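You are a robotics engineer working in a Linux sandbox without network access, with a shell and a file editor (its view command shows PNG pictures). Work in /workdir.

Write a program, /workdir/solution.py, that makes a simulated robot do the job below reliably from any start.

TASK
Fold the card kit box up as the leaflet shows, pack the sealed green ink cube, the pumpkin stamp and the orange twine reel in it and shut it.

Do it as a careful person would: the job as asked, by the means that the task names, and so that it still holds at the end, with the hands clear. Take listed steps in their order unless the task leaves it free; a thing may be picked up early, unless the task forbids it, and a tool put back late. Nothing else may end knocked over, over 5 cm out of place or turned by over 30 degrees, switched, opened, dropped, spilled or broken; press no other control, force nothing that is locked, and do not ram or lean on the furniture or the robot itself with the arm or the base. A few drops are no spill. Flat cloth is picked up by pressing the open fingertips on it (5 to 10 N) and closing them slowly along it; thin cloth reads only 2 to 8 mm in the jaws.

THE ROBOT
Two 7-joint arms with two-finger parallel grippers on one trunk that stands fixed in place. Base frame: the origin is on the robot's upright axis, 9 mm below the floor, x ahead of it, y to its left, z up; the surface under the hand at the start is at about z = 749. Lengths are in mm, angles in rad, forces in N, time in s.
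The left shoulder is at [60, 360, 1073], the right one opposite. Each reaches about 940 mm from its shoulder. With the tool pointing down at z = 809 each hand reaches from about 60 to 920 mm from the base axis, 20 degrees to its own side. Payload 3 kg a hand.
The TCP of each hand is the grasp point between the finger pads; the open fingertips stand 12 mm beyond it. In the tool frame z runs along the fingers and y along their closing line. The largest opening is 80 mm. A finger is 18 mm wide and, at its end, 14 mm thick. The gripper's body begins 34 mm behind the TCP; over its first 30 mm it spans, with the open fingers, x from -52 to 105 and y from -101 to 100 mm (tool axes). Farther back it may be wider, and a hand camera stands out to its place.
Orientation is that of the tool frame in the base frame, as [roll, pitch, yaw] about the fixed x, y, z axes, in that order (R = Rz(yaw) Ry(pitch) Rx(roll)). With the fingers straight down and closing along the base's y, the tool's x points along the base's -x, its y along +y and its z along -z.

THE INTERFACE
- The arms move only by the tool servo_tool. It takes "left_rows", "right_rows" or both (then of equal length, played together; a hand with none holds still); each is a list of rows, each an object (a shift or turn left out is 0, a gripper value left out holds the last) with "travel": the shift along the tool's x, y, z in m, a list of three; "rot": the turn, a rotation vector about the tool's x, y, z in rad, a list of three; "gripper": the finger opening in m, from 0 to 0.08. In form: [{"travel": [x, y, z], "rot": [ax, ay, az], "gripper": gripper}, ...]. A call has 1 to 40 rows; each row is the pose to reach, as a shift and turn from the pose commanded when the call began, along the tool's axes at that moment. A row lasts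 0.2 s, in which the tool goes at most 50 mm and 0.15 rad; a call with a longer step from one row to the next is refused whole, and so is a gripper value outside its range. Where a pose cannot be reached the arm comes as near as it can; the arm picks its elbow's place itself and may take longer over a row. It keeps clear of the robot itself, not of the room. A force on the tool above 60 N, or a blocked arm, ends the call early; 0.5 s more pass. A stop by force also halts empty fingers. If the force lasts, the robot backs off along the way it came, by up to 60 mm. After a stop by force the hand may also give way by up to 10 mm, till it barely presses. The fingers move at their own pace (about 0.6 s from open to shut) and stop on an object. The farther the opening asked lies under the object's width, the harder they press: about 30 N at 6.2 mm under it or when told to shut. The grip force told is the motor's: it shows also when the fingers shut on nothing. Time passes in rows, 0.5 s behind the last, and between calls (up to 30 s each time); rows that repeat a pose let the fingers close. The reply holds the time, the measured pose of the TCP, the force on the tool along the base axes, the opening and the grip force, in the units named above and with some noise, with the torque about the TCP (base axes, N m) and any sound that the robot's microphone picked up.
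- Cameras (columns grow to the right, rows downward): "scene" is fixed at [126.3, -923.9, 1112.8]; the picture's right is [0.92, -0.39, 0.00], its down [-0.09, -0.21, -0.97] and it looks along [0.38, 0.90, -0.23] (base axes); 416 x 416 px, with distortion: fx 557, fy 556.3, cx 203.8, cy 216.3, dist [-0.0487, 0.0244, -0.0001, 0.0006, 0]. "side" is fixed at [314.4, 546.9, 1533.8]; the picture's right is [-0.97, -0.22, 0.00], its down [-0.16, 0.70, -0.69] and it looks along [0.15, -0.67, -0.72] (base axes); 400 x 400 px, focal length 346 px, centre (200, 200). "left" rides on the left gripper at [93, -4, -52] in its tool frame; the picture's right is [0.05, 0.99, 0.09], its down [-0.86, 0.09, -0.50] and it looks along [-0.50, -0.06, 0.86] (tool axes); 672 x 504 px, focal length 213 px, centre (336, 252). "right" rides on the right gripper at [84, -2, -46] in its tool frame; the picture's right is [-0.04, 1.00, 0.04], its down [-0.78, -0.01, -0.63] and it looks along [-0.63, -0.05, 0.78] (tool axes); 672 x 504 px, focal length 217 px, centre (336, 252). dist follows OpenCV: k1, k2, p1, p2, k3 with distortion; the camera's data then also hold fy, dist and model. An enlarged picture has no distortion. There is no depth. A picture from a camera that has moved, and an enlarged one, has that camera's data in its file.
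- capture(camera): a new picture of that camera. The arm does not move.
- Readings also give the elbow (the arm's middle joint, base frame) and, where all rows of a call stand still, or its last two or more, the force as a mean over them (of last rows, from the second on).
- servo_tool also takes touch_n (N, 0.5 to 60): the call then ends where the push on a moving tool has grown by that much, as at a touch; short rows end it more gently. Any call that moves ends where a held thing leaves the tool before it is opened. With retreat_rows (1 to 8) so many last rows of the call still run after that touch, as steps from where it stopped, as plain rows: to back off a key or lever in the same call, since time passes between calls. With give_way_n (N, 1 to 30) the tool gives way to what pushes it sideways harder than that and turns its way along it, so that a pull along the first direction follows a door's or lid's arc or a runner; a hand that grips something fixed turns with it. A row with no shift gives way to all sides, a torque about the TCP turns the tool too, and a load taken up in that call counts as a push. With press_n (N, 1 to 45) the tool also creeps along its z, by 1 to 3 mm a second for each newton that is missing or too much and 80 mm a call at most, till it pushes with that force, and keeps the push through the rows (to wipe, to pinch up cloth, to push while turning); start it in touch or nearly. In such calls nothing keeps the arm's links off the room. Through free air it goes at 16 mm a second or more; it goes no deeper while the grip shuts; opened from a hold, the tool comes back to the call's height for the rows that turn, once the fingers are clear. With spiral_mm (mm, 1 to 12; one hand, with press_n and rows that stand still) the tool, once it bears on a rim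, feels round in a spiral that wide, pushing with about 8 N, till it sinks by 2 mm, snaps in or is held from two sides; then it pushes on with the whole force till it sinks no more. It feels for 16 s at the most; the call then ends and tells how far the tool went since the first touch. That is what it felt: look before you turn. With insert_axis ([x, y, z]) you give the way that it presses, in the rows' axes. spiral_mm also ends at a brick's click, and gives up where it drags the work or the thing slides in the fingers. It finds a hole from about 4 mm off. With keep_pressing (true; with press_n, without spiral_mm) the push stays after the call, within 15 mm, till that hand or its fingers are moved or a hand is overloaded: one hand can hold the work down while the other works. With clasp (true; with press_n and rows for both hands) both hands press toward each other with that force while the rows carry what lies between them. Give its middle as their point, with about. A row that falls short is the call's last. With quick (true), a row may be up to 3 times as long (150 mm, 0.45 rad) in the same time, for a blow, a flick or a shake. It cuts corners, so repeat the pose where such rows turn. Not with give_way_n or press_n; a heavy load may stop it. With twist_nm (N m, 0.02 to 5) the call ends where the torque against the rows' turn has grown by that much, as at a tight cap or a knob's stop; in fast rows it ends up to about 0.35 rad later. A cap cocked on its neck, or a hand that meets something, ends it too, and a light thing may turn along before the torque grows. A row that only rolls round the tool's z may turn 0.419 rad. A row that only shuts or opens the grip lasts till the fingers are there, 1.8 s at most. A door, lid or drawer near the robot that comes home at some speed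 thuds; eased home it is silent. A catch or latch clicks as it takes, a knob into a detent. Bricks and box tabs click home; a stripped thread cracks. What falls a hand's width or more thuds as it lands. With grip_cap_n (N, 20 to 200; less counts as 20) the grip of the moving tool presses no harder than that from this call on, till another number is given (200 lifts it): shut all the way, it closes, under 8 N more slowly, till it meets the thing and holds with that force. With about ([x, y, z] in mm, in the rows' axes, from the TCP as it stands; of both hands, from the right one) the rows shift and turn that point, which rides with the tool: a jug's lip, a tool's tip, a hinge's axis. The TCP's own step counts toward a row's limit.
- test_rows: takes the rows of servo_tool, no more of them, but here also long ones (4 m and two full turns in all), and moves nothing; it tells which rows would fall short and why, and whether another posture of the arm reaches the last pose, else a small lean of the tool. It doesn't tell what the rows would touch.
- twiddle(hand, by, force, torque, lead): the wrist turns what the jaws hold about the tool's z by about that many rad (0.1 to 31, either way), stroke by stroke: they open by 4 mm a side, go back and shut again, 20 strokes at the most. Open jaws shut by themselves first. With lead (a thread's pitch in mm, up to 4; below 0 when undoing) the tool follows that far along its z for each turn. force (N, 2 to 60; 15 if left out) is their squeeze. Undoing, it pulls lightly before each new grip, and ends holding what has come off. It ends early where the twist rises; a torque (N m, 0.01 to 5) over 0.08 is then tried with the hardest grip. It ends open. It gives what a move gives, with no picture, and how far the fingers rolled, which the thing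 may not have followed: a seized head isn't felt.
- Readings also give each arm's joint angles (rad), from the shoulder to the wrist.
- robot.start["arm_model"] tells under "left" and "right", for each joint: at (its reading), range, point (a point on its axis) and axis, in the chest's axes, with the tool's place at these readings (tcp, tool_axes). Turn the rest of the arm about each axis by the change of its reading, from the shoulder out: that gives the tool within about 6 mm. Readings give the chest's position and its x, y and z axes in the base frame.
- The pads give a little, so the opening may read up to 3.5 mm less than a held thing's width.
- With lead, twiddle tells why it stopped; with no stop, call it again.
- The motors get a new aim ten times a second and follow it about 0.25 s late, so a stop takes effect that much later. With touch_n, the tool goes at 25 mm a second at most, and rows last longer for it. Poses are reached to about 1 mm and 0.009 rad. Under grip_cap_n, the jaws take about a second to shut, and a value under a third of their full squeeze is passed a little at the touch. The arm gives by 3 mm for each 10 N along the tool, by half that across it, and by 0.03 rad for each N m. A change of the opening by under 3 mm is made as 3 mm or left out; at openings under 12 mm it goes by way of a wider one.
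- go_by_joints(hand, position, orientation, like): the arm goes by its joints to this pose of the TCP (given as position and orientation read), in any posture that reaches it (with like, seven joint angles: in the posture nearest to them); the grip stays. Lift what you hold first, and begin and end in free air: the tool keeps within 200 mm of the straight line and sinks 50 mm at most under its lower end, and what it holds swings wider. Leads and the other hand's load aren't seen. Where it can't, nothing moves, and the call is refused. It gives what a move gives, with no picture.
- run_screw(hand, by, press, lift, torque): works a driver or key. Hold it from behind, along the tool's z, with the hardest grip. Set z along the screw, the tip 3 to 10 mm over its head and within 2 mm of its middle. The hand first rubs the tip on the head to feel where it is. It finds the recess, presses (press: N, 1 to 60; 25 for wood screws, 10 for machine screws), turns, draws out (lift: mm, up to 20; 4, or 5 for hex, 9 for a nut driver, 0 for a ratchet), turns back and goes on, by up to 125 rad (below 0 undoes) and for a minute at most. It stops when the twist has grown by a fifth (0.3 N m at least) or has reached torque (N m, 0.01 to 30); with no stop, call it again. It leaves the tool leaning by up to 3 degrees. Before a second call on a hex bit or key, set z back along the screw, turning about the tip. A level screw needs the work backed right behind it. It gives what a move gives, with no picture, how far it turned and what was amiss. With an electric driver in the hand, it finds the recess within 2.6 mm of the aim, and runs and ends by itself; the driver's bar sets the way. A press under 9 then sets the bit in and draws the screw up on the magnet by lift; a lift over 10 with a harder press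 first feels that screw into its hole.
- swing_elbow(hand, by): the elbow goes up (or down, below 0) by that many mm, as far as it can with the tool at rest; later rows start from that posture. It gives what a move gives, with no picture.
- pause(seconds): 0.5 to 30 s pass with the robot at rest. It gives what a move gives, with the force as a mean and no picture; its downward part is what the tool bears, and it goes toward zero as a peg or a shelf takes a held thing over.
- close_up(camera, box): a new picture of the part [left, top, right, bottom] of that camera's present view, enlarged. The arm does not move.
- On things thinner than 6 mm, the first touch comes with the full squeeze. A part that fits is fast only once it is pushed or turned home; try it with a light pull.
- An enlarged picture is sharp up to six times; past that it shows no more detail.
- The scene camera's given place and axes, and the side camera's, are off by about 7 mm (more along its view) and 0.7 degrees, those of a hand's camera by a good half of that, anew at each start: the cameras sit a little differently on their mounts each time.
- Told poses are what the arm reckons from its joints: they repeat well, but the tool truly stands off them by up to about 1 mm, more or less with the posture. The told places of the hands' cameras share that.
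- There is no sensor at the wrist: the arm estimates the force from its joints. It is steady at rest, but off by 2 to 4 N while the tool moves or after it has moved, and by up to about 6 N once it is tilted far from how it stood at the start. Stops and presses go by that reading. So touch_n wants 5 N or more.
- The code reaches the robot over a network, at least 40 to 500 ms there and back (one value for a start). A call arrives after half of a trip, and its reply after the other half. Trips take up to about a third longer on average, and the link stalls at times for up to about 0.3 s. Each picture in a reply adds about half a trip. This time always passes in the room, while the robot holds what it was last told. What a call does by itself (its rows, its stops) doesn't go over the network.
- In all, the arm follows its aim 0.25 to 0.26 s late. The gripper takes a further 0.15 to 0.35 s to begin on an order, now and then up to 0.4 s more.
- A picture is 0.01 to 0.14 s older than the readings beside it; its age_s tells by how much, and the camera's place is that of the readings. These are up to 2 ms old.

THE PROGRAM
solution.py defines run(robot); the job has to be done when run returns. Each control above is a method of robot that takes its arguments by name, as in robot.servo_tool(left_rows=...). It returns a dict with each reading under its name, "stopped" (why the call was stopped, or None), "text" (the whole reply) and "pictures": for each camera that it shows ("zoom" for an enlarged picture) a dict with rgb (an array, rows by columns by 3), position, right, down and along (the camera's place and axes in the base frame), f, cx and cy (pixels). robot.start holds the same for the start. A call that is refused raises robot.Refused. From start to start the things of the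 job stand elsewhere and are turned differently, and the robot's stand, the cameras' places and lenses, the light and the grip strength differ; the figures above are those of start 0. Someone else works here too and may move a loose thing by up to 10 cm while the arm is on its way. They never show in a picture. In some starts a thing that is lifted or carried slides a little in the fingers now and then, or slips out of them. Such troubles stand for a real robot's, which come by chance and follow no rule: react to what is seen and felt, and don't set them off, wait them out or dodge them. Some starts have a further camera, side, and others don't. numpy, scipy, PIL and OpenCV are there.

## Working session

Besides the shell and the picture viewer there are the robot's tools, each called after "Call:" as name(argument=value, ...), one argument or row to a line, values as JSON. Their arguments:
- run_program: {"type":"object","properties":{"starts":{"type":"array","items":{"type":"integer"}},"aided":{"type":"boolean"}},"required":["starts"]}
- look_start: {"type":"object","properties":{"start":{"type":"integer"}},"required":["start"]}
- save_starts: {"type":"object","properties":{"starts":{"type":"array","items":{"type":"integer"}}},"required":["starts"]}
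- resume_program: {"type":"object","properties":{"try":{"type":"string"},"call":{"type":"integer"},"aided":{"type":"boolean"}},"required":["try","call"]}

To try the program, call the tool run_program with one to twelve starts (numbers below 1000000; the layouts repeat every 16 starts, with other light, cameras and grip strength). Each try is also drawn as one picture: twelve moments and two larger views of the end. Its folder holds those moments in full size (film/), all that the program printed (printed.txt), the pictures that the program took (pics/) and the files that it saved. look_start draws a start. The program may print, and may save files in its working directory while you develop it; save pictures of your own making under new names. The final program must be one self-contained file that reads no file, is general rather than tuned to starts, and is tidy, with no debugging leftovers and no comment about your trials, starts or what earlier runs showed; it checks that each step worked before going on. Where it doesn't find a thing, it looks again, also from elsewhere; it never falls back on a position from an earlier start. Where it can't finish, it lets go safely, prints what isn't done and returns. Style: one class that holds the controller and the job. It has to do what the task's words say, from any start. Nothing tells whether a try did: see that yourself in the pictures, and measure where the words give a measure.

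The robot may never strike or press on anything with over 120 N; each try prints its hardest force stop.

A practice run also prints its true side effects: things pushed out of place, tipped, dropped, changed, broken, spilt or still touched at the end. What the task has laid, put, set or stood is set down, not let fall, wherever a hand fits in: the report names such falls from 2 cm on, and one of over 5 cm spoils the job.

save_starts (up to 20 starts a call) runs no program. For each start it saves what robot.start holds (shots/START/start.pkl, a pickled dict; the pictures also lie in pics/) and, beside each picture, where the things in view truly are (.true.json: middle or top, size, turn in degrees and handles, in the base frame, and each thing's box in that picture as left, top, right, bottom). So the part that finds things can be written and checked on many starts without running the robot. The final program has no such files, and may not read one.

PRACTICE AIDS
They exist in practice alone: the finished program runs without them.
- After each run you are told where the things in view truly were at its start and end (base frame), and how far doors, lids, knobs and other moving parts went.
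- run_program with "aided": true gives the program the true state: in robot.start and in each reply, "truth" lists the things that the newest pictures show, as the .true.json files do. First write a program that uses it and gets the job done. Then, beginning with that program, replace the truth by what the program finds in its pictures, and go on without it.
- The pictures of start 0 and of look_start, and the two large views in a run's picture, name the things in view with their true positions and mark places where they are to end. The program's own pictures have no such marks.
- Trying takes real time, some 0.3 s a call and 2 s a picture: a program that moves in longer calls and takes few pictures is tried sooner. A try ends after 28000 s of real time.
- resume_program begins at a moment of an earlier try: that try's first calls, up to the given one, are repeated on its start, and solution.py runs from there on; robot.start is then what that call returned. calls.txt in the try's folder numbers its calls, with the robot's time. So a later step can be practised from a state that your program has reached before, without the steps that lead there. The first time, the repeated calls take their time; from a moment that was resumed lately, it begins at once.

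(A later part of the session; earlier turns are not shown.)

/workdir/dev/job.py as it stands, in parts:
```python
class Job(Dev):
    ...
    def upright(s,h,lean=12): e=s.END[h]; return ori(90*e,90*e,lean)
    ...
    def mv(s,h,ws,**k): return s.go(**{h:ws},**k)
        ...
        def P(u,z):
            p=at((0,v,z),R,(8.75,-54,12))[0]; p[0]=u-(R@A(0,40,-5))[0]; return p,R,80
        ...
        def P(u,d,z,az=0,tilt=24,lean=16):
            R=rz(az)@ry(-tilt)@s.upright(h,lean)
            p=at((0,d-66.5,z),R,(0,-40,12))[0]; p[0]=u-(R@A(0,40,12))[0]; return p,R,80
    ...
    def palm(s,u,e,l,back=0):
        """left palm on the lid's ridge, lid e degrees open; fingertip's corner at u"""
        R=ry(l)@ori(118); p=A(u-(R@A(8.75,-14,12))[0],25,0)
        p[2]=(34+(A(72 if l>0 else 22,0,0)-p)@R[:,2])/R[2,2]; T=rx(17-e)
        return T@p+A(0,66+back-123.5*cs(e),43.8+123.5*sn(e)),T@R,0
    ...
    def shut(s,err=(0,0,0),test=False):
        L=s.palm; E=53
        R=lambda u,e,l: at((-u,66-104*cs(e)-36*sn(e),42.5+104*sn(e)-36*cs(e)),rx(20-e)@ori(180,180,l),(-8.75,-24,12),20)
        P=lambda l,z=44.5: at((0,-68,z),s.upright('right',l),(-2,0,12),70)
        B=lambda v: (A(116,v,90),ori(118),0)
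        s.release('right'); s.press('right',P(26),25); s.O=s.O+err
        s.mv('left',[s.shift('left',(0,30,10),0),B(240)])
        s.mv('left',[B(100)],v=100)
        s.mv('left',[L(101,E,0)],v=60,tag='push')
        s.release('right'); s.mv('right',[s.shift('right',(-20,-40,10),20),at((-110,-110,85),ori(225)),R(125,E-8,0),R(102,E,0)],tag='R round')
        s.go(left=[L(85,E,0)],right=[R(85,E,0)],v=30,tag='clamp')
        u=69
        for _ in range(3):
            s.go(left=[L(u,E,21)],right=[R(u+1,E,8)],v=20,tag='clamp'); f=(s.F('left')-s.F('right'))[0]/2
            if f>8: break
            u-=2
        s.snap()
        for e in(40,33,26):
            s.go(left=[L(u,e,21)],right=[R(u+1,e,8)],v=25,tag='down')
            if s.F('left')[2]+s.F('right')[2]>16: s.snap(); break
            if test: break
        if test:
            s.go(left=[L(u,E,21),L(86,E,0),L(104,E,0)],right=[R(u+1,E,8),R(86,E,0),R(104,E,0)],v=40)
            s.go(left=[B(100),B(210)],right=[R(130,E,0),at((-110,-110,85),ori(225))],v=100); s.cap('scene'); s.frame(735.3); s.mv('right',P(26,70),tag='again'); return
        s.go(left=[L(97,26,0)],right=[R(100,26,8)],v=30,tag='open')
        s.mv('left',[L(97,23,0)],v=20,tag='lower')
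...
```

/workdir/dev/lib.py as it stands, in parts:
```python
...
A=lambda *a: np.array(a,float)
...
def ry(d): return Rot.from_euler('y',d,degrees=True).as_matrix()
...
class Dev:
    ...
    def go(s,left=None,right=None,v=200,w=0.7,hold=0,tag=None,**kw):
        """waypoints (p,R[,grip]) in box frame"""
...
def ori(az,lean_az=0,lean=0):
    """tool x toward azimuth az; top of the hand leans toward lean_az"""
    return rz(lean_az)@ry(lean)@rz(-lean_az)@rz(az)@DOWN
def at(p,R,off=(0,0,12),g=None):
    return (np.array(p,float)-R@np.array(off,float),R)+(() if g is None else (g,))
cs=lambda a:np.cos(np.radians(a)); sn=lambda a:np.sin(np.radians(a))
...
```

Call:
resume_program(
  try="058_start1",
  call=227,
  aided=true,
)

```text
start 1: the program ran to its end; ended at 480 s after 54 calls; force stops 0; side effects: none; picture: runs/065_start1/film.png
truly, at the start (base frame, mm): card kit box middle [438.0, 200.0, 737.0], turned 0.0 degrees; sealed green ink cube middle [403.0, -104.0, 750.0], turned -125.0 degrees; card kit box inside top [438.0, 202.0, 738.0], turned 0.0 degrees; pumpkin stamp middle [492.0, -105.0, 751.0], turned 155.0 degrees; orange twine reel middle [568.0, -84.0, 752.0], turned -177.0 degrees; card kit box right side middle [535.0, 199.0, 737.0], turned to 0.0 degrees (shut 90.0, open 0.0); card kit box right back ear middle [535.0, 286.0, 737.0], turned to 0.0 degrees (shut 90.0, open 0.0); card kit box right front ear middle [535.0, 111.0, 737.0], turned to -0.0 degrees (shut 90.0, open 0.0); kit box leaflet middle [839.0, 225.0, 868.0], turned -72.0 degrees; kit goods tray middle [489.0, -88.0, 741.0], turned -98.0 degrees; card kit box back wall middle [438.0, 287.0, 737.0], turned to -0.0 degrees (shut 90.0, open 0.0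); card kit box front wall middle [438.0, 113.0, 737.0], turned to -0.0 degrees (shut 90.0, open 0.0); card kit box right lid wing middle [526.0, 371.0, 737.0], turned to 0.0 degrees (shut 90.0, open 0.0); card kit box wall top middle [438.0, 89.0, 737.0], turned to -0.0 degrees (shut 90.0, open 0.0); card kit box inner wall middle [437.0, 65.0, 737.0], turned to 0.0 degrees (shut 90.0, open 0.0); card kit box lid middle [439.0, 369.0, 737.0], turned to -0.0 degrees (shut 90.0, open 0.0)
truly, at the end (base frame, mm): card kit box middle [575.0, 27.0, 737.0], turned -13.0 degrees; sealed green ink cube middle [402.0, -106.0, 750.0], turned -125.0 degrees; card kit box inside top [575.0, 29.0, 738.0], turned -13.0 degrees; pumpkin stamp middle [491.0, -108.0, 751.0], turned 155.0 degrees; orange twine reel middle [567.0, -87.0, 752.0], turned -177.0 degrees; card kit box wall top middle [561.0, -35.0, 778.0], turned to 81.9 degrees (shut 90.0, open 0.0); card kit box front wall middle [560.0, -38.0, 758.0], turned to 89.3 degrees (shut 90.0, open 0.0); card kit box inner wall middle [562.0, -31.0, 759.0], turned to 97.0 degrees (shut 90.0, open 0.0); kit goods tray middle [488.0, -91.0, 741.0], turned -98.0 degrees; card kit box left side middle [500.0, 44.0, 758.0], turned to 88.5 degrees (shut 90.0, open 0.0); card kit box right side middle [650.0, 10.0, 758.0], turned to 88.5 degrees (shut 90.0, open 0.0); card kit box right lid wing middle [676.0, 106.0, 833.0], turned to 51.4 degrees (shut 90.0, open 0.0); kit box leaflet middle [854.0, 222.0, 868.0], turned -73.0 degrees; card kit box lid middle [599.0, 135.0, 827.0], turned to 23.7 degrees (shut 90.0, open 0.0); card kit box lid flap middle [599.0, 136.0, 890.0], turned to 92.5 degrees (shut 90.0, open 0.0); card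 kit box left back ear middle [536.0, 101.0, 758.0], turned to 90.0 degrees (shut 90.0, open 0.0)
truly, parts that move: card kit box right side turns from 90 (shut) to 0 (open) degrees: 0 at the start, 0 to 88.5 on the way, 88.5 at the end; card kit box right back ear turns from 90 (shut) to 0 (open) degrees: 0 at the start, 0 to 148.6 on the way, 87.5 at the end; card kit box right front ear turns from 90 (shut) to 0 (open) degrees: -0 at the start, -0 to -0 on the way, -0 at the end; card kit box back wall turns from 90 (shut) to 0 (open) degrees: -0 at the start, -0 to 92.9 on the way, 50 at the end; card kit box front wall turns from 90 (shut) to 0 (open) degrees: -0 at the start, -0 to 90.9 on the way, 89.3 at the end; card kit box right lid wing turns from 90 (shut) to 0 (open) degrees: 0 at the start, 0 to 92.8 on the way, 51.4 at the end; card kit box wall top turns from 90 (shut) to 0 (open) degrees: -0 at the start, -0 to 81.9 on the way, 81.9 at the end; card kit box inner wall turns from 90 (shut) to 0 (open) degrees: 0 at the start, 0 to 98.3 on the way, 97 at the end
t2 | Ls=88 Rbe=88 box[554, 107, 738],36,1
251 push: l[133.2 5.3 108.3] e[15.7 13.4 8.1] F[19.3 29.3 15.6] g0.0 w-0.1 rot1 | Ls=88 Rbe=149 fw=91 wt=82 iw=97 bw=93 lid=43 Rw=52 fl=145 box[572, 104, 757],21,18
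253 R round: r[-113.1 1.5 98.6] e[-2.4 0.2 -2.3] F[-1.9 0.7 1.5] g19.9 w-1.1 | Ls=89 Rbe=88 Lbe=90 fw=90? wt=82 iw=97? bw=73 lid=30 Rw=49 fl=93 box[572, 26, 737],-8,0
254 clamp: l[101.7 -8.6 100.5] e[0.2 -0.5 0.3] F[-1.7 -0.1 -0.2] g0.0 w0.3 r[-95.9 1.6 98.9] e[-2.2 0.3 -2. ] F[-1.4 0.6 0.1] g19.9 w-1.1 | Ls=88 Rbe=88 bw=76 lid=31 Lw=43 box[571, 27, 737],-7,0
255 clamp: l[89.3 -13.4 93.1] e[0.6 -0.1 0. ] F[1.3 0.7 0.3] g0.0 w0.2 r[-83. 0.8 98.2] e[-2.7 0.2 -1.6] F[-3.2 -0.2 0.6] g19.9 w-1.2 | Rbe=88 bw=68 lid=30 box[571, 26, 737],-7,0
256 clamp: l[86.8 -12.5 94. ] e[0.2 0.4 0.3] F[2.4 -0.5 -0.4] g0.0 w0.2 r[-80.5 0.2 98. ] e[-2.1 -0.4 -1.8] F[-2.5 -0.1 0.9] g19.9 w-1.2 | bw=69 lid=29 box[569, 26, 737],-7,0
257 clamp: l[84.8 -12.5 93.9] e[0.1 -0.1 -0.4] F[1.8 0.1 0.8] g0.0 w0.2 r[-78.3 0.5 98. ] e[-1.9 -0.1 -1.8] F[-2.6 -0.4 0.7] g19.9 w-1.2 | bw=69 lid=29 box[567, 26, 737],-8,0
259 snap: | 
260 down: l[83.5 -21.1 77.3] e[0.8 0.3 1.2] F[1.6 3.2 1.5] g0.0 w0.1 r[-76.4 -10. 82.6] e[-2.1 0.6 -1. ] F[-2.7 -0.2 2.1] g19.9 w-1.2 | Lbe=90 bw=70 lid=45 Lw=44 box[576, 26, 737],-10,0
264 again: r[-1.6 -75.1 77.3] e[-1.6 -0.1 -2.6] F[-1.1 -0.7 -1. ] g70.2 w-1.1 | fw=89 bw=50 lid=23 Lw=43 fl=93? box[572, 25, 737],-8,0
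267 press: r[-1.4 -76.1 52.7] e[0.5 0.5 8.3] F[1.4 -0.8 27.8] g70.2 w-1.2 rot2 | bw=50 lid=23
270 push: l[117. -7.7 100.5] e[-0.5 0.4 0.3] F[-1. 0.7 0. ] g0.0 w0.2 | Rbe=90 bw=78? lid=35 box[572, 25, 738],-8,1
272 R round: r[-111.9 -0.7 99. ] e[-1.1 -2. -1.9] F[-1.3 0. 1.4] g20.3 w-0.7 | bw=90 lid=35 box[574, 25, 737],-9,0
273 clamp: l[103. -7.4 101.8] e[1.6 0.7 1.6] F[4.3 0.3 -0.1] g0.0 w0.2 r[-97. -0.5 98.1] e[-3.2 -1.8 -2.8] F[-4.6 -0.6 1.3] g20.3 w-0.7 | Rbe=89 lid=36 Rw=50 Lw=77 box[561, 34, 741],-11,2
274 clamp: l[90.7 -11.6 94.7] e[2. 1.7 1.6] F[10.2 -0.4 1.5] g0.0 w0.1 r[-85.8 0.3 97.7] e[-5.4 -0.3 -2.1] F[-9. 0.6 0.9] g20.7 w-0.8 | Rbe=89 lid=38 Rw=84 Lw=88 box[567, 38, 742],-11,3
276 snap: | Rw=84 box[567, 37, 742],-11,3
277 down: l[90.2 -22.2 75.2] e[1.5 0.2 1.2] F[4.7 -0.5 2.8] g0.0 w0.0 r[-85.7 -11.3 80.6] e[-5.3 -0.7 -3. ] F[-6.5 0.3 -1.2] g20.7 w-0.9 | Rbe=90 lid=48 Rw=86 box[567, 37, 743],-11,4
281 again: r[-1.2 -75.4 77.2] e[-1.2 -0.3 -2.7] F[0.2 -0.9 -0.9] g69.8 w-1.1 | Rbe=88? bw=50? lid=24 Rw=51 Lw=50? fl=92 box[575, 27, 737],-13,0
```

```bash
cd /workdir && tmp/p 65 | head -16
```

```text
230 press: r[-0 -74 53] F[2 0 19] g69 | Rs=88 Ls=88 Rbe=88 fw=89 wt=81 iw=98 bw=45 lid=18 Rw=44 Lw=43 fl=92 box[530, 143, 737],2,0
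231 press: r[-0 -74 53] F[-0 -0 24] g69 | fw=89
234 push: l[117 -8 100] F[2 1 -0] g0 | Rbe=90 bw=91 lid=36 box[531, 143, 738],2,1
236 R round: r[-113 0 99] F[-2 -0 1] g19 | Lbe=90 lid=34 Lw=43 fl=92 box[540, 147, 737],-15,0
237 clamp: l[106 -7 101] F[14 -1 -0] g0 r[-102 3 100] F[-15 1 4] g19 rot2 | lid=36 Rw=73 box[544, 148, 738],-19,1
238 clamp: l[93 -12 93] F[13 -3 -0] g0 r[-88 3 99] F[-13 2 3] g20 rot1 | lid=37 Rw=90 Lw=63 box[532, 151, 741],-20,2
240 snap: | lid=37 Lw=64
241 down: l[94 -22 79] F[10 -3 11] g0 r[-88 -7 84] F[-14 4 4] g20 rot1 | Ls=88 Rbe=92 bw=91 lid=46 Rw=93 Lw=61 box[535, 144, 740],-19,3
245 again: r[-2 -74 78 ] F[-0 -0 -1] g69 | Ls=88 Rbe=88 Lbe=90 bw=46 Rw=51 Lw=43 box[554, 107, 737],36,0
248 press: r[-1 -74 54] F[-3 -0 23] g69 rot2 | Ls=88 Rbe=88 box[554, 107, 738],36,1
251 push: l[133 5 108] F[19 29 15] g0 rot1 | Ls=88 Rbe=149 fw=91 wt=82 iw=97 bw=93 lid=43 Rw=52 fl=145 box[572, 104, 757],21,18
253 R round: r[-113 1 98] F[-1 0 1] g19 | Ls=89 Rbe=88 Lbe=90 wt=82 bw=73 lid=30 Rw=49 fl=93 box[572, 26, 737],-8,0
254 clamp: l[101 -8 100] F[-1 -0 -0] g0 r[-95 1 98] F[-1 0 0] g19 | Ls=88 Rbe=88 bw=76 lid=31 Lw=43 box[571, 27, 737],-7,0
255 clamp: l[89 -13 93] F[1 0 0] g0 r[-83 0 98] F[-3 -0 0] g19 | Rbe=88 bw=68 lid=30 box[571, 26, 737],-7,0
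256 clamp: l[86 -12 94 ] F[2 -0 -0] g0 r[-80 0 98 ] F[-2 -0 0] g19 | bw=69 lid=29 box[569, 26, 737],-7,0
257 clamp: l[84 -12 93] F[1 0 0] g0 r[-78 0 98 ] F[-2 -0 0] g19 | bw=69 lid=29 box[567, 26, 737],-8,0
```

```bash
cd /workdir && nproc && free -g | head -2
python3 - <<'E'
s=open('/workdir/dev/job.py').read()
s=s.replace("R=ry(l)@ori(118); p=A(u-(R@A(8.75,-14,12))[0],25,0)","R=ry(l)@ori(127); p=A(u-(R@A(8.75,-14,12))[0],35,0)").replace("(A(116,v,90),ori(118),0)","(A(118,v,90),ori(127),0)").replace("B(240)","B(255)").replace("B(100)","B(112)").replace("B(210)","B(240)")
s=s.replace("66-104*cs(e)-36*sn(e),42.5+104*sn(e)-36*cs(e)","66-98*cs(e)-35*sn(e),42.5+98*sn(e)-35*cs(e)")
s=s.replace("at((-110,-110,85),ori(225)),R(125,E-8,0)","at((-150,-140,85),ori(215)),R(150,E,0)").replace("[R(130,E,0),at((-110,-110,85),ori(225))]","[R(150,E,0),at((-150,-140,85),ori(215))]")
s=s.replace("s.mv('right',P(26,70),tag='again')","s.mv('right',[at((-20,-120,70),s.upright('right',26)),P(26,60)],tag='again')")
s=s.replace("s.go(left=[B(112),B(240)],right=[R(150,E,0),at((-150,-140,85),ori(215))],v=100)","s.mv('right',[R(150,E,0),at((-150,-140,85),ori(215))]); s.mv('left',[L(104,E,0,60),(A(118,140,160),ori(127)),(A(118,240,160),ori(127))],v=100)")
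open('/workdir/dev/job.py','w').write(s)
E
sh dev/mk 58 227
```

```text
2
               total        used        free      shared  buff/cache   available
Mem:               3           0           3           0           0           3
dry ok, about 101 s
```

Call:
resume_program(
  try="058_start1",
  call=227,
  aided=true,
)

```text
start 1: the program ran to its end; ended at 426 s after 27 calls; force stops 1, the hardest at 85 N; side effects: none; picture: runs/066_start1/film.png
truly, at the start (base frame, mm): card kit box middle [438.0, 200.0, 737.0], turned 0.0 degrees; sealed green ink cube middle [403.0, -104.0, 750.0], turned -125.0 degrees; card kit box inside top [438.0, 202.0, 738.0], turned 0.0 degrees; pumpkin stamp middle [492.0, -105.0, 751.0], turned 155.0 degrees; orange twine reel middle [568.0, -84.0, 752.0], turned -177.0 degrees; card kit box right side middle [535.0, 199.0, 737.0], turned to 0.0 degrees (shut 90.0, open 0.0); card kit box right back ear middle [535.0, 286.0, 737.0], turned to 0.0 degrees (shut 90.0, open 0.0); card kit box right front ear middle [535.0, 111.0, 737.0], turned to -0.0 degrees (shut 90.0, open 0.0); kit box leaflet middle [839.0, 225.0, 868.0], turned -72.0 degrees; kit goods tray middle [489.0, -88.0, 741.0], turned -98.0 degrees; card kit box back wall middle [438.0, 287.0, 737.0], turned to -0.0 degrees (shut 90.0, open 0.0); card kit box front wall middle [438.0, 113.0, 737.0], turned to -0.0 degrees (shut 90.0, open 0.0); card kit box right lid wing middle [526.0, 371.0, 737.0], turned to 0.0 degrees (shut 90.0, open 0.0); card kit box wall top middle [438.0, 89.0, 737.0], turned to -0.0 degrees (shut 90.0, open 0.0); card kit box inner wall middle [437.0, 65.0, 737.0], turned to 0.0 degrees (shut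 90.0, open 0.0); card kit box lid middle [439.0, 369.0, 737.0], turned to -0.0 degrees (shut 90.0, open 0.0)
truly, at the end (base frame, mm): card kit box middle [537.0, 124.0, 737.0], turned -7.0 degrees; sealed green ink cube middle [403.0, -104.0, 750.0], turned -125.0 degrees; card kit box inside top [537.0, 125.0, 738.0], turned -7.0 degrees; pumpkin stamp middle [492.0, -105.0, 751.0], turned 155.0 degrees; orange twine reel middle [568.0, -84.0, 752.0], turned -177.0 degrees; card kit box wall top middle [529.0, 61.0, 779.0], turned to 80.6 degrees (shut 90.0, open 0.0); card kit box front wall middle [528.0, 57.0, 758.0], turned to 89.3 degrees (shut 90.0, open 0.0); card kit box inner wall middle [529.0, 64.0, 759.0], turned to 98.3 degrees (shut 90.0, open 0.0); card kit box right side middle [613.0, 114.0, 758.0], turned to 88.5 degrees (shut 90.0, open 0.0); card kit box left side middle [461.0, 134.0, 758.0], turned to 88.4 degrees (shut 90.0, open 0.0); kit goods tray middle [489.0, -88.0, 741.0], turned -98.0 degrees; card kit box right lid wing middle [632.0, 224.0, 829.0], turned to 51.4 degrees (shut 90.0, open 0.0); card kit box left back ear middle [492.0, 193.0, 758.0], turned to 89.9 degrees (shut 90.0, open 0.0); card kit box right back ear middle [599.0, 180.0, 758.0], turned to 87.5 degrees (shut 90.0, open 0.0); card kit box back wall middle [547.0, 204.0, 752.0], turned to 45.4 degrees (shut 90.0, open 0.0); card kit box lid flap middle [554.0, 255.0, 884.0], turned to 91.7 degrees (shut 90.0, open 0.0)
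truly, parts that move: card kit box right side turns from 90 (shut) to 0 (open) degrees: 0 at the start, 0 to 88.5 on the way, 88.5 at the end; card kit box right back ear turns from 90 (shut) to 0 (open) degrees: 0 at the start, 0 to 90 on the way, 87.5 at the end; card kit box right front ear turns from 90 (shut) to 0 (open) degrees: -0 at the start, -0 to -0 on the way, -0 at the end; card kit box back wall turns from 90 (shut) to 0 (open) degrees: -0 at the start, -0 to 90.6 on the way, 45.4 at the end; card kit box front wall turns from 90 (shut) to 0 (open) degrees: -0 at the start, -0 to 89.6 on the way, 89.3 at the end; card kit box right lid wing turns from 90 (shut) to 0 (open) degrees: 0 at the start, 0 to 91.7 on the way, 51.4 at the end; card kit box wall top turns from 90 (shut) to 0 (open) degrees: -0 at the start, -0 to 80.6 on the way, 80.6 at the end; card kit box inner wall turns from 90 (shut) to 0 (open) degrees: 0 at the start, 0 to 98.3 on the way, 98.3 at the end
230 press: r[-0.1 -74.6 53.8] e[1.8 2. 9.4] F[2.4 0.9 19.1] g69.8 w-1.1 | Rs=88 Ls=88 Rfe=90? Lfe=90? Rbe=88 Lbe=94? fw=89 wt=81 iw=98 bw=45 lid=18 Rw=44 Lw=43 fl=92 box[530, 143, 737],2,0
231 press: r[-0.1 -74.6 53.8] e[1.7 2.1 11.6] F[-0.9 -0.5 24.3] g69.8 w-1.1 | fw=89
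234 push: l[117.7 -0.3 94.7] e[0.2 -0.3 0.3] F[-0.8 0.3 -0.3] g0.0 w-0.6 | Rbe=90 Lbe=90? bw=91 lid=36 box[531, 143, 738],2,1
236 R round: r[-110.8 5.9 96.3] e[-0. 0.1 -0.4] F[-1.7 -0.1 1.8] g19.9 w-0.6 | fw=89? lid=34 fl=92 box[531, 138, 737],-1,0
237 clamp: l[103.3 0.4 94.5] e[1.8 0.4 0.1] F[3.5 1. 1.8] g0.0 w-0.1 r[-95. 5.6 96.3] e[-1.2 -0.1 -0.4] F[-3.8 -0.8 0.8] g19.9 w-0.6 | Lbe=90 lid=34 Rw=51 Lw=77 box[523, 140, 741],-6,3
238 clamp: l[90.9 -5.1 87.8] e[2.2 0.1 0.6] F[7.4 -1.4 1.1] g0.0 w-0.1 r[-82.6 6.6 95.8] e[-2.3 1.6 0.2] F[-7.7 -0.2 1.6] g19.9 w-0.7 | Rbe=90 Rw=90 Lw=90 box[526, 141, 741],-7,3
239 clamp: l[90.5 -4.2 88.1] e[3.9 0.6 0.3] F[11.5 -0.3 -1.1] g0.0 w-0.1 r[-82.7 8.3 95.8] e[-4.3 3.3 0.2] F[-13.1 -0. 3.3] g19.9 w-0.7 | lid=34 Rw=90 Lw=91 box[526, 142, 741],-7,3
241 snap: | Lw=91
242 down: l[90.8 -12.2 72.8] e[4.2 0.6 2. ] F[11. -0.1 3.5] g0.0 w-0.2 r[-82.8 -3.5 80.8] e[-4.4 1.9 0.3] F[-12.6 -0.6 4. ] g19.9 w-0.7 | Ls=88 lid=48 Rw=92 Lw=90 box[527, 142, 742],-6,4
247 again: r[ 0.1 -75.1 69.9] e[0.1 -0.1 -0. ] F[-1.1 -0.8 -1.1] g69.8 w-0.7 | Rbe=88 Lbe=90 bw=49 lid=21? Rw=51 Lw=51? box[537, 123, 737],-8,0
250 press: r[ 0.8 -75.6 52.7] e[2.5 1.3 8.3] F[-0.1 -1. 17.7] g69.8 w-0.7 | fw=89 bw=49
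251 press: r[ 0.8 -75.7 52.8] e[2.9 1.7 11.3] F[-0.5 -0.6 23.2] g69.8 w-0.7 | fw=89 bw=49
  ! ['stopped in row 4 (left hand): the force on the tool passed its limit at 85 N (the readings are from after the stop); the commanded pose is now the measured one']
252 ABORT: l[110.7 265.6 105.3] e[-7.3 10.6 15.3] F[-0.3 1.2 0.7] g0.0 w-0.5 rot2 el[293.0, 451.1, 1283.0] q[-0.55, 0.65, 0.58, 1.91, -0.52, 0.73, -0.71] r[-2.4 -69.5 52.8] e[3.5 1.4 11.3] F[-0.8 -0.4 0. ] g70.2 w-0.7 rot1 el[345.8, -342.1, 1228.9] q[-0.12, 0.87, 0.7, 2.08, -0.74, 0.14, -0.4] | Ls=88 bw=45 box[537, 123, 737],-7,0
254 look: | Ls=88 box[537, 124, 737],-7,0
```

```bash
cd /workdir && tmp/p 66 | head -10
```

```text
230 press: r[-0 -74 53] F[2 0 19] g69 | Rs=88 Ls=88 Rbe=88 fw=89 wt=81 iw=98 bw=45 lid=18 Rw=44 Lw=43 fl=92 box[530, 143, 737],2,0
231 press: r[-0 -74 53] F[-0 -0 24] g69 | fw=89
234 push: l[117 -0 94] F[-0 0 -0] g0 | Rbe=90 bw=91 lid=36 box[531, 143, 738],2,1
236 R round: r[-110 5 96] F[-1 -0 1] g19 | lid=34 fl=92 box[531, 138, 737],-1,0
237 clamp: l[103 0 94] F[3 1 1] g0 r[-95 5 96] F[-3 -0 0] g19 | Lbe=90 lid=34 Rw=51 Lw=77 box[523, 140, 741],-6,3
238 clamp: l[90 -5 87] F[7 -1 1] g0 r[-82 6 95] F[-7 -0 1] g19 | Rbe=90 Rw=90 Lw=90 box[526, 141, 741],-7,3
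239 clamp: l[90 -4 88] F[11 -0 -1] g0 r[-82 8 95] F[-13 -0 3] g19 | lid=34 Rw=90 Lw=91 box[526, 142, 741],-7,3
241 snap: | Lw=91
242 down: l[90 -12 72] F[11 -0 3] g0 r[-82 -3 80] F[-12 -0 4 ] g19 | Ls=88 lid=48 Rw=92 Lw=90 box[527, 142, 742],-6,4
247 again: r[ 0 -75 69] F[-1 -0 -1] g69 | Rbe=88 Lbe=90 bw=49 Rw=51 box[537, 123, 737],-8,0
```

```bash
cd /workdir
cp dev/job.py dev/job_066.py; cat tmp/mont.py; cat tmp/top.py; ls shots/0 shots/0/pics; python3 tmp/mont.py 4 360 0 $(for i in $(seq 0 15); do ls shots/$i/pics/*left.png; done)
```

```text
import sys,cv2,numpy as np
def mont(fs,cols=2,h=504,flip=False,out='tmp/a.png'):
    ims=[]
    for f in fs:
        a=cv2.imread(f) if isinstance(f,str) else f
        a=cv2.resize(a,(int(a.shape[1]*h/a.shape[0]),h),interpolation=cv2.INTER_AREA if a.shape[0]>h else cv2.INTER_CUBIC)
        if flip:a=a[::-1,::-1].copy()
        if isinstance(f,str): cv2.putText(a,f.split('/')[-1][:-4],(3,14),0,0.5,(0,255,255),1)
        ims.append(a)
    w=max(a.shape[1] for a in ims)
    ims=[np.pad(a,((0,0),(0,w-a.shape[1]),(0,0))) for a in ims]
    while len(ims)%cols: ims.append(ims[0]*0)
    cv2.imwrite(out,np.vstack([np.hstack(ims[i:i+cols]) for i in range(0,len(ims),cols)]))
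if __name__=='__main__':
    mont(sys.argv[4:],int(sys.argv[1]),int(sys.argv[2]),int(sys.argv[3]))
import pickle,cv2,numpy as np
ims=[]
S=0.27
ys,xs=np.meshgrid(np.arange(700,-500,-1/S),np.arange(1000,100,-1/S))
Z=[749,735,741,731,730,748,735,732,732,734,746,745,744,736,741,746]
for s in range(16):
    d=pickle.load(open(f'shots/{s}/start.pkl','rb'))
    X=np.dstack([xs,ys,xs*0+Z[s]]);acc=np.zeros(xs.shape+(3,),'uint8')
    for c in('scene','side','right','left'):
        p=d['pictures'].get(c)
        if p is None: continue
        q=X-p['position'];z=q@p['along'];x=p['cx']+p['f']*(q@p['right'])/z;y=p['cy']+p['f']*(q@p['down'])/z
        h,w=p['rgb'].shape[:2]
        m=(z>0)&(x>0)&(x<w-1)&(y>0)&(y<(h-1 if c[0]=='s' else 335))
        acc[m]=cv2.remap(p['rgb'],x.astype('f'),y.astype('f'),1)[m]
    for x in(200,400,600,800): cv2.line(acc,(0,int((1000-x)*S)),(999,int((1000-x)*S)),(0,255,255) if x==400 else (0,0,255))
    for y in(400,200,0,-200): cv2.line(acc,(int((700-y)*S),0),(int((700-y)*S),999),(0,255,255) if y==0 else (0,0,255))
    cv2.putText(acc,str(s),(3,15),0,.6,(255,255,0),2)
    ims.append(np.pad(acc,((0,3),(0,3),(0,0))))
cv2.imwrite('tmp/a.png',np.vstack([np.hstack(ims[i:i+4]) for i in range(0,16,4)])[:,:,::-1])
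shots/0:
pics
start.pkl

shots/0/pics:
000_left.json
000_left.png
000_left.true.json
000_right.json
000_right.png
000_right.true.json
000_scene.json
000_scene.png
000_scene.true.json
000_side.json
000_side.png
000_side.true.json
```

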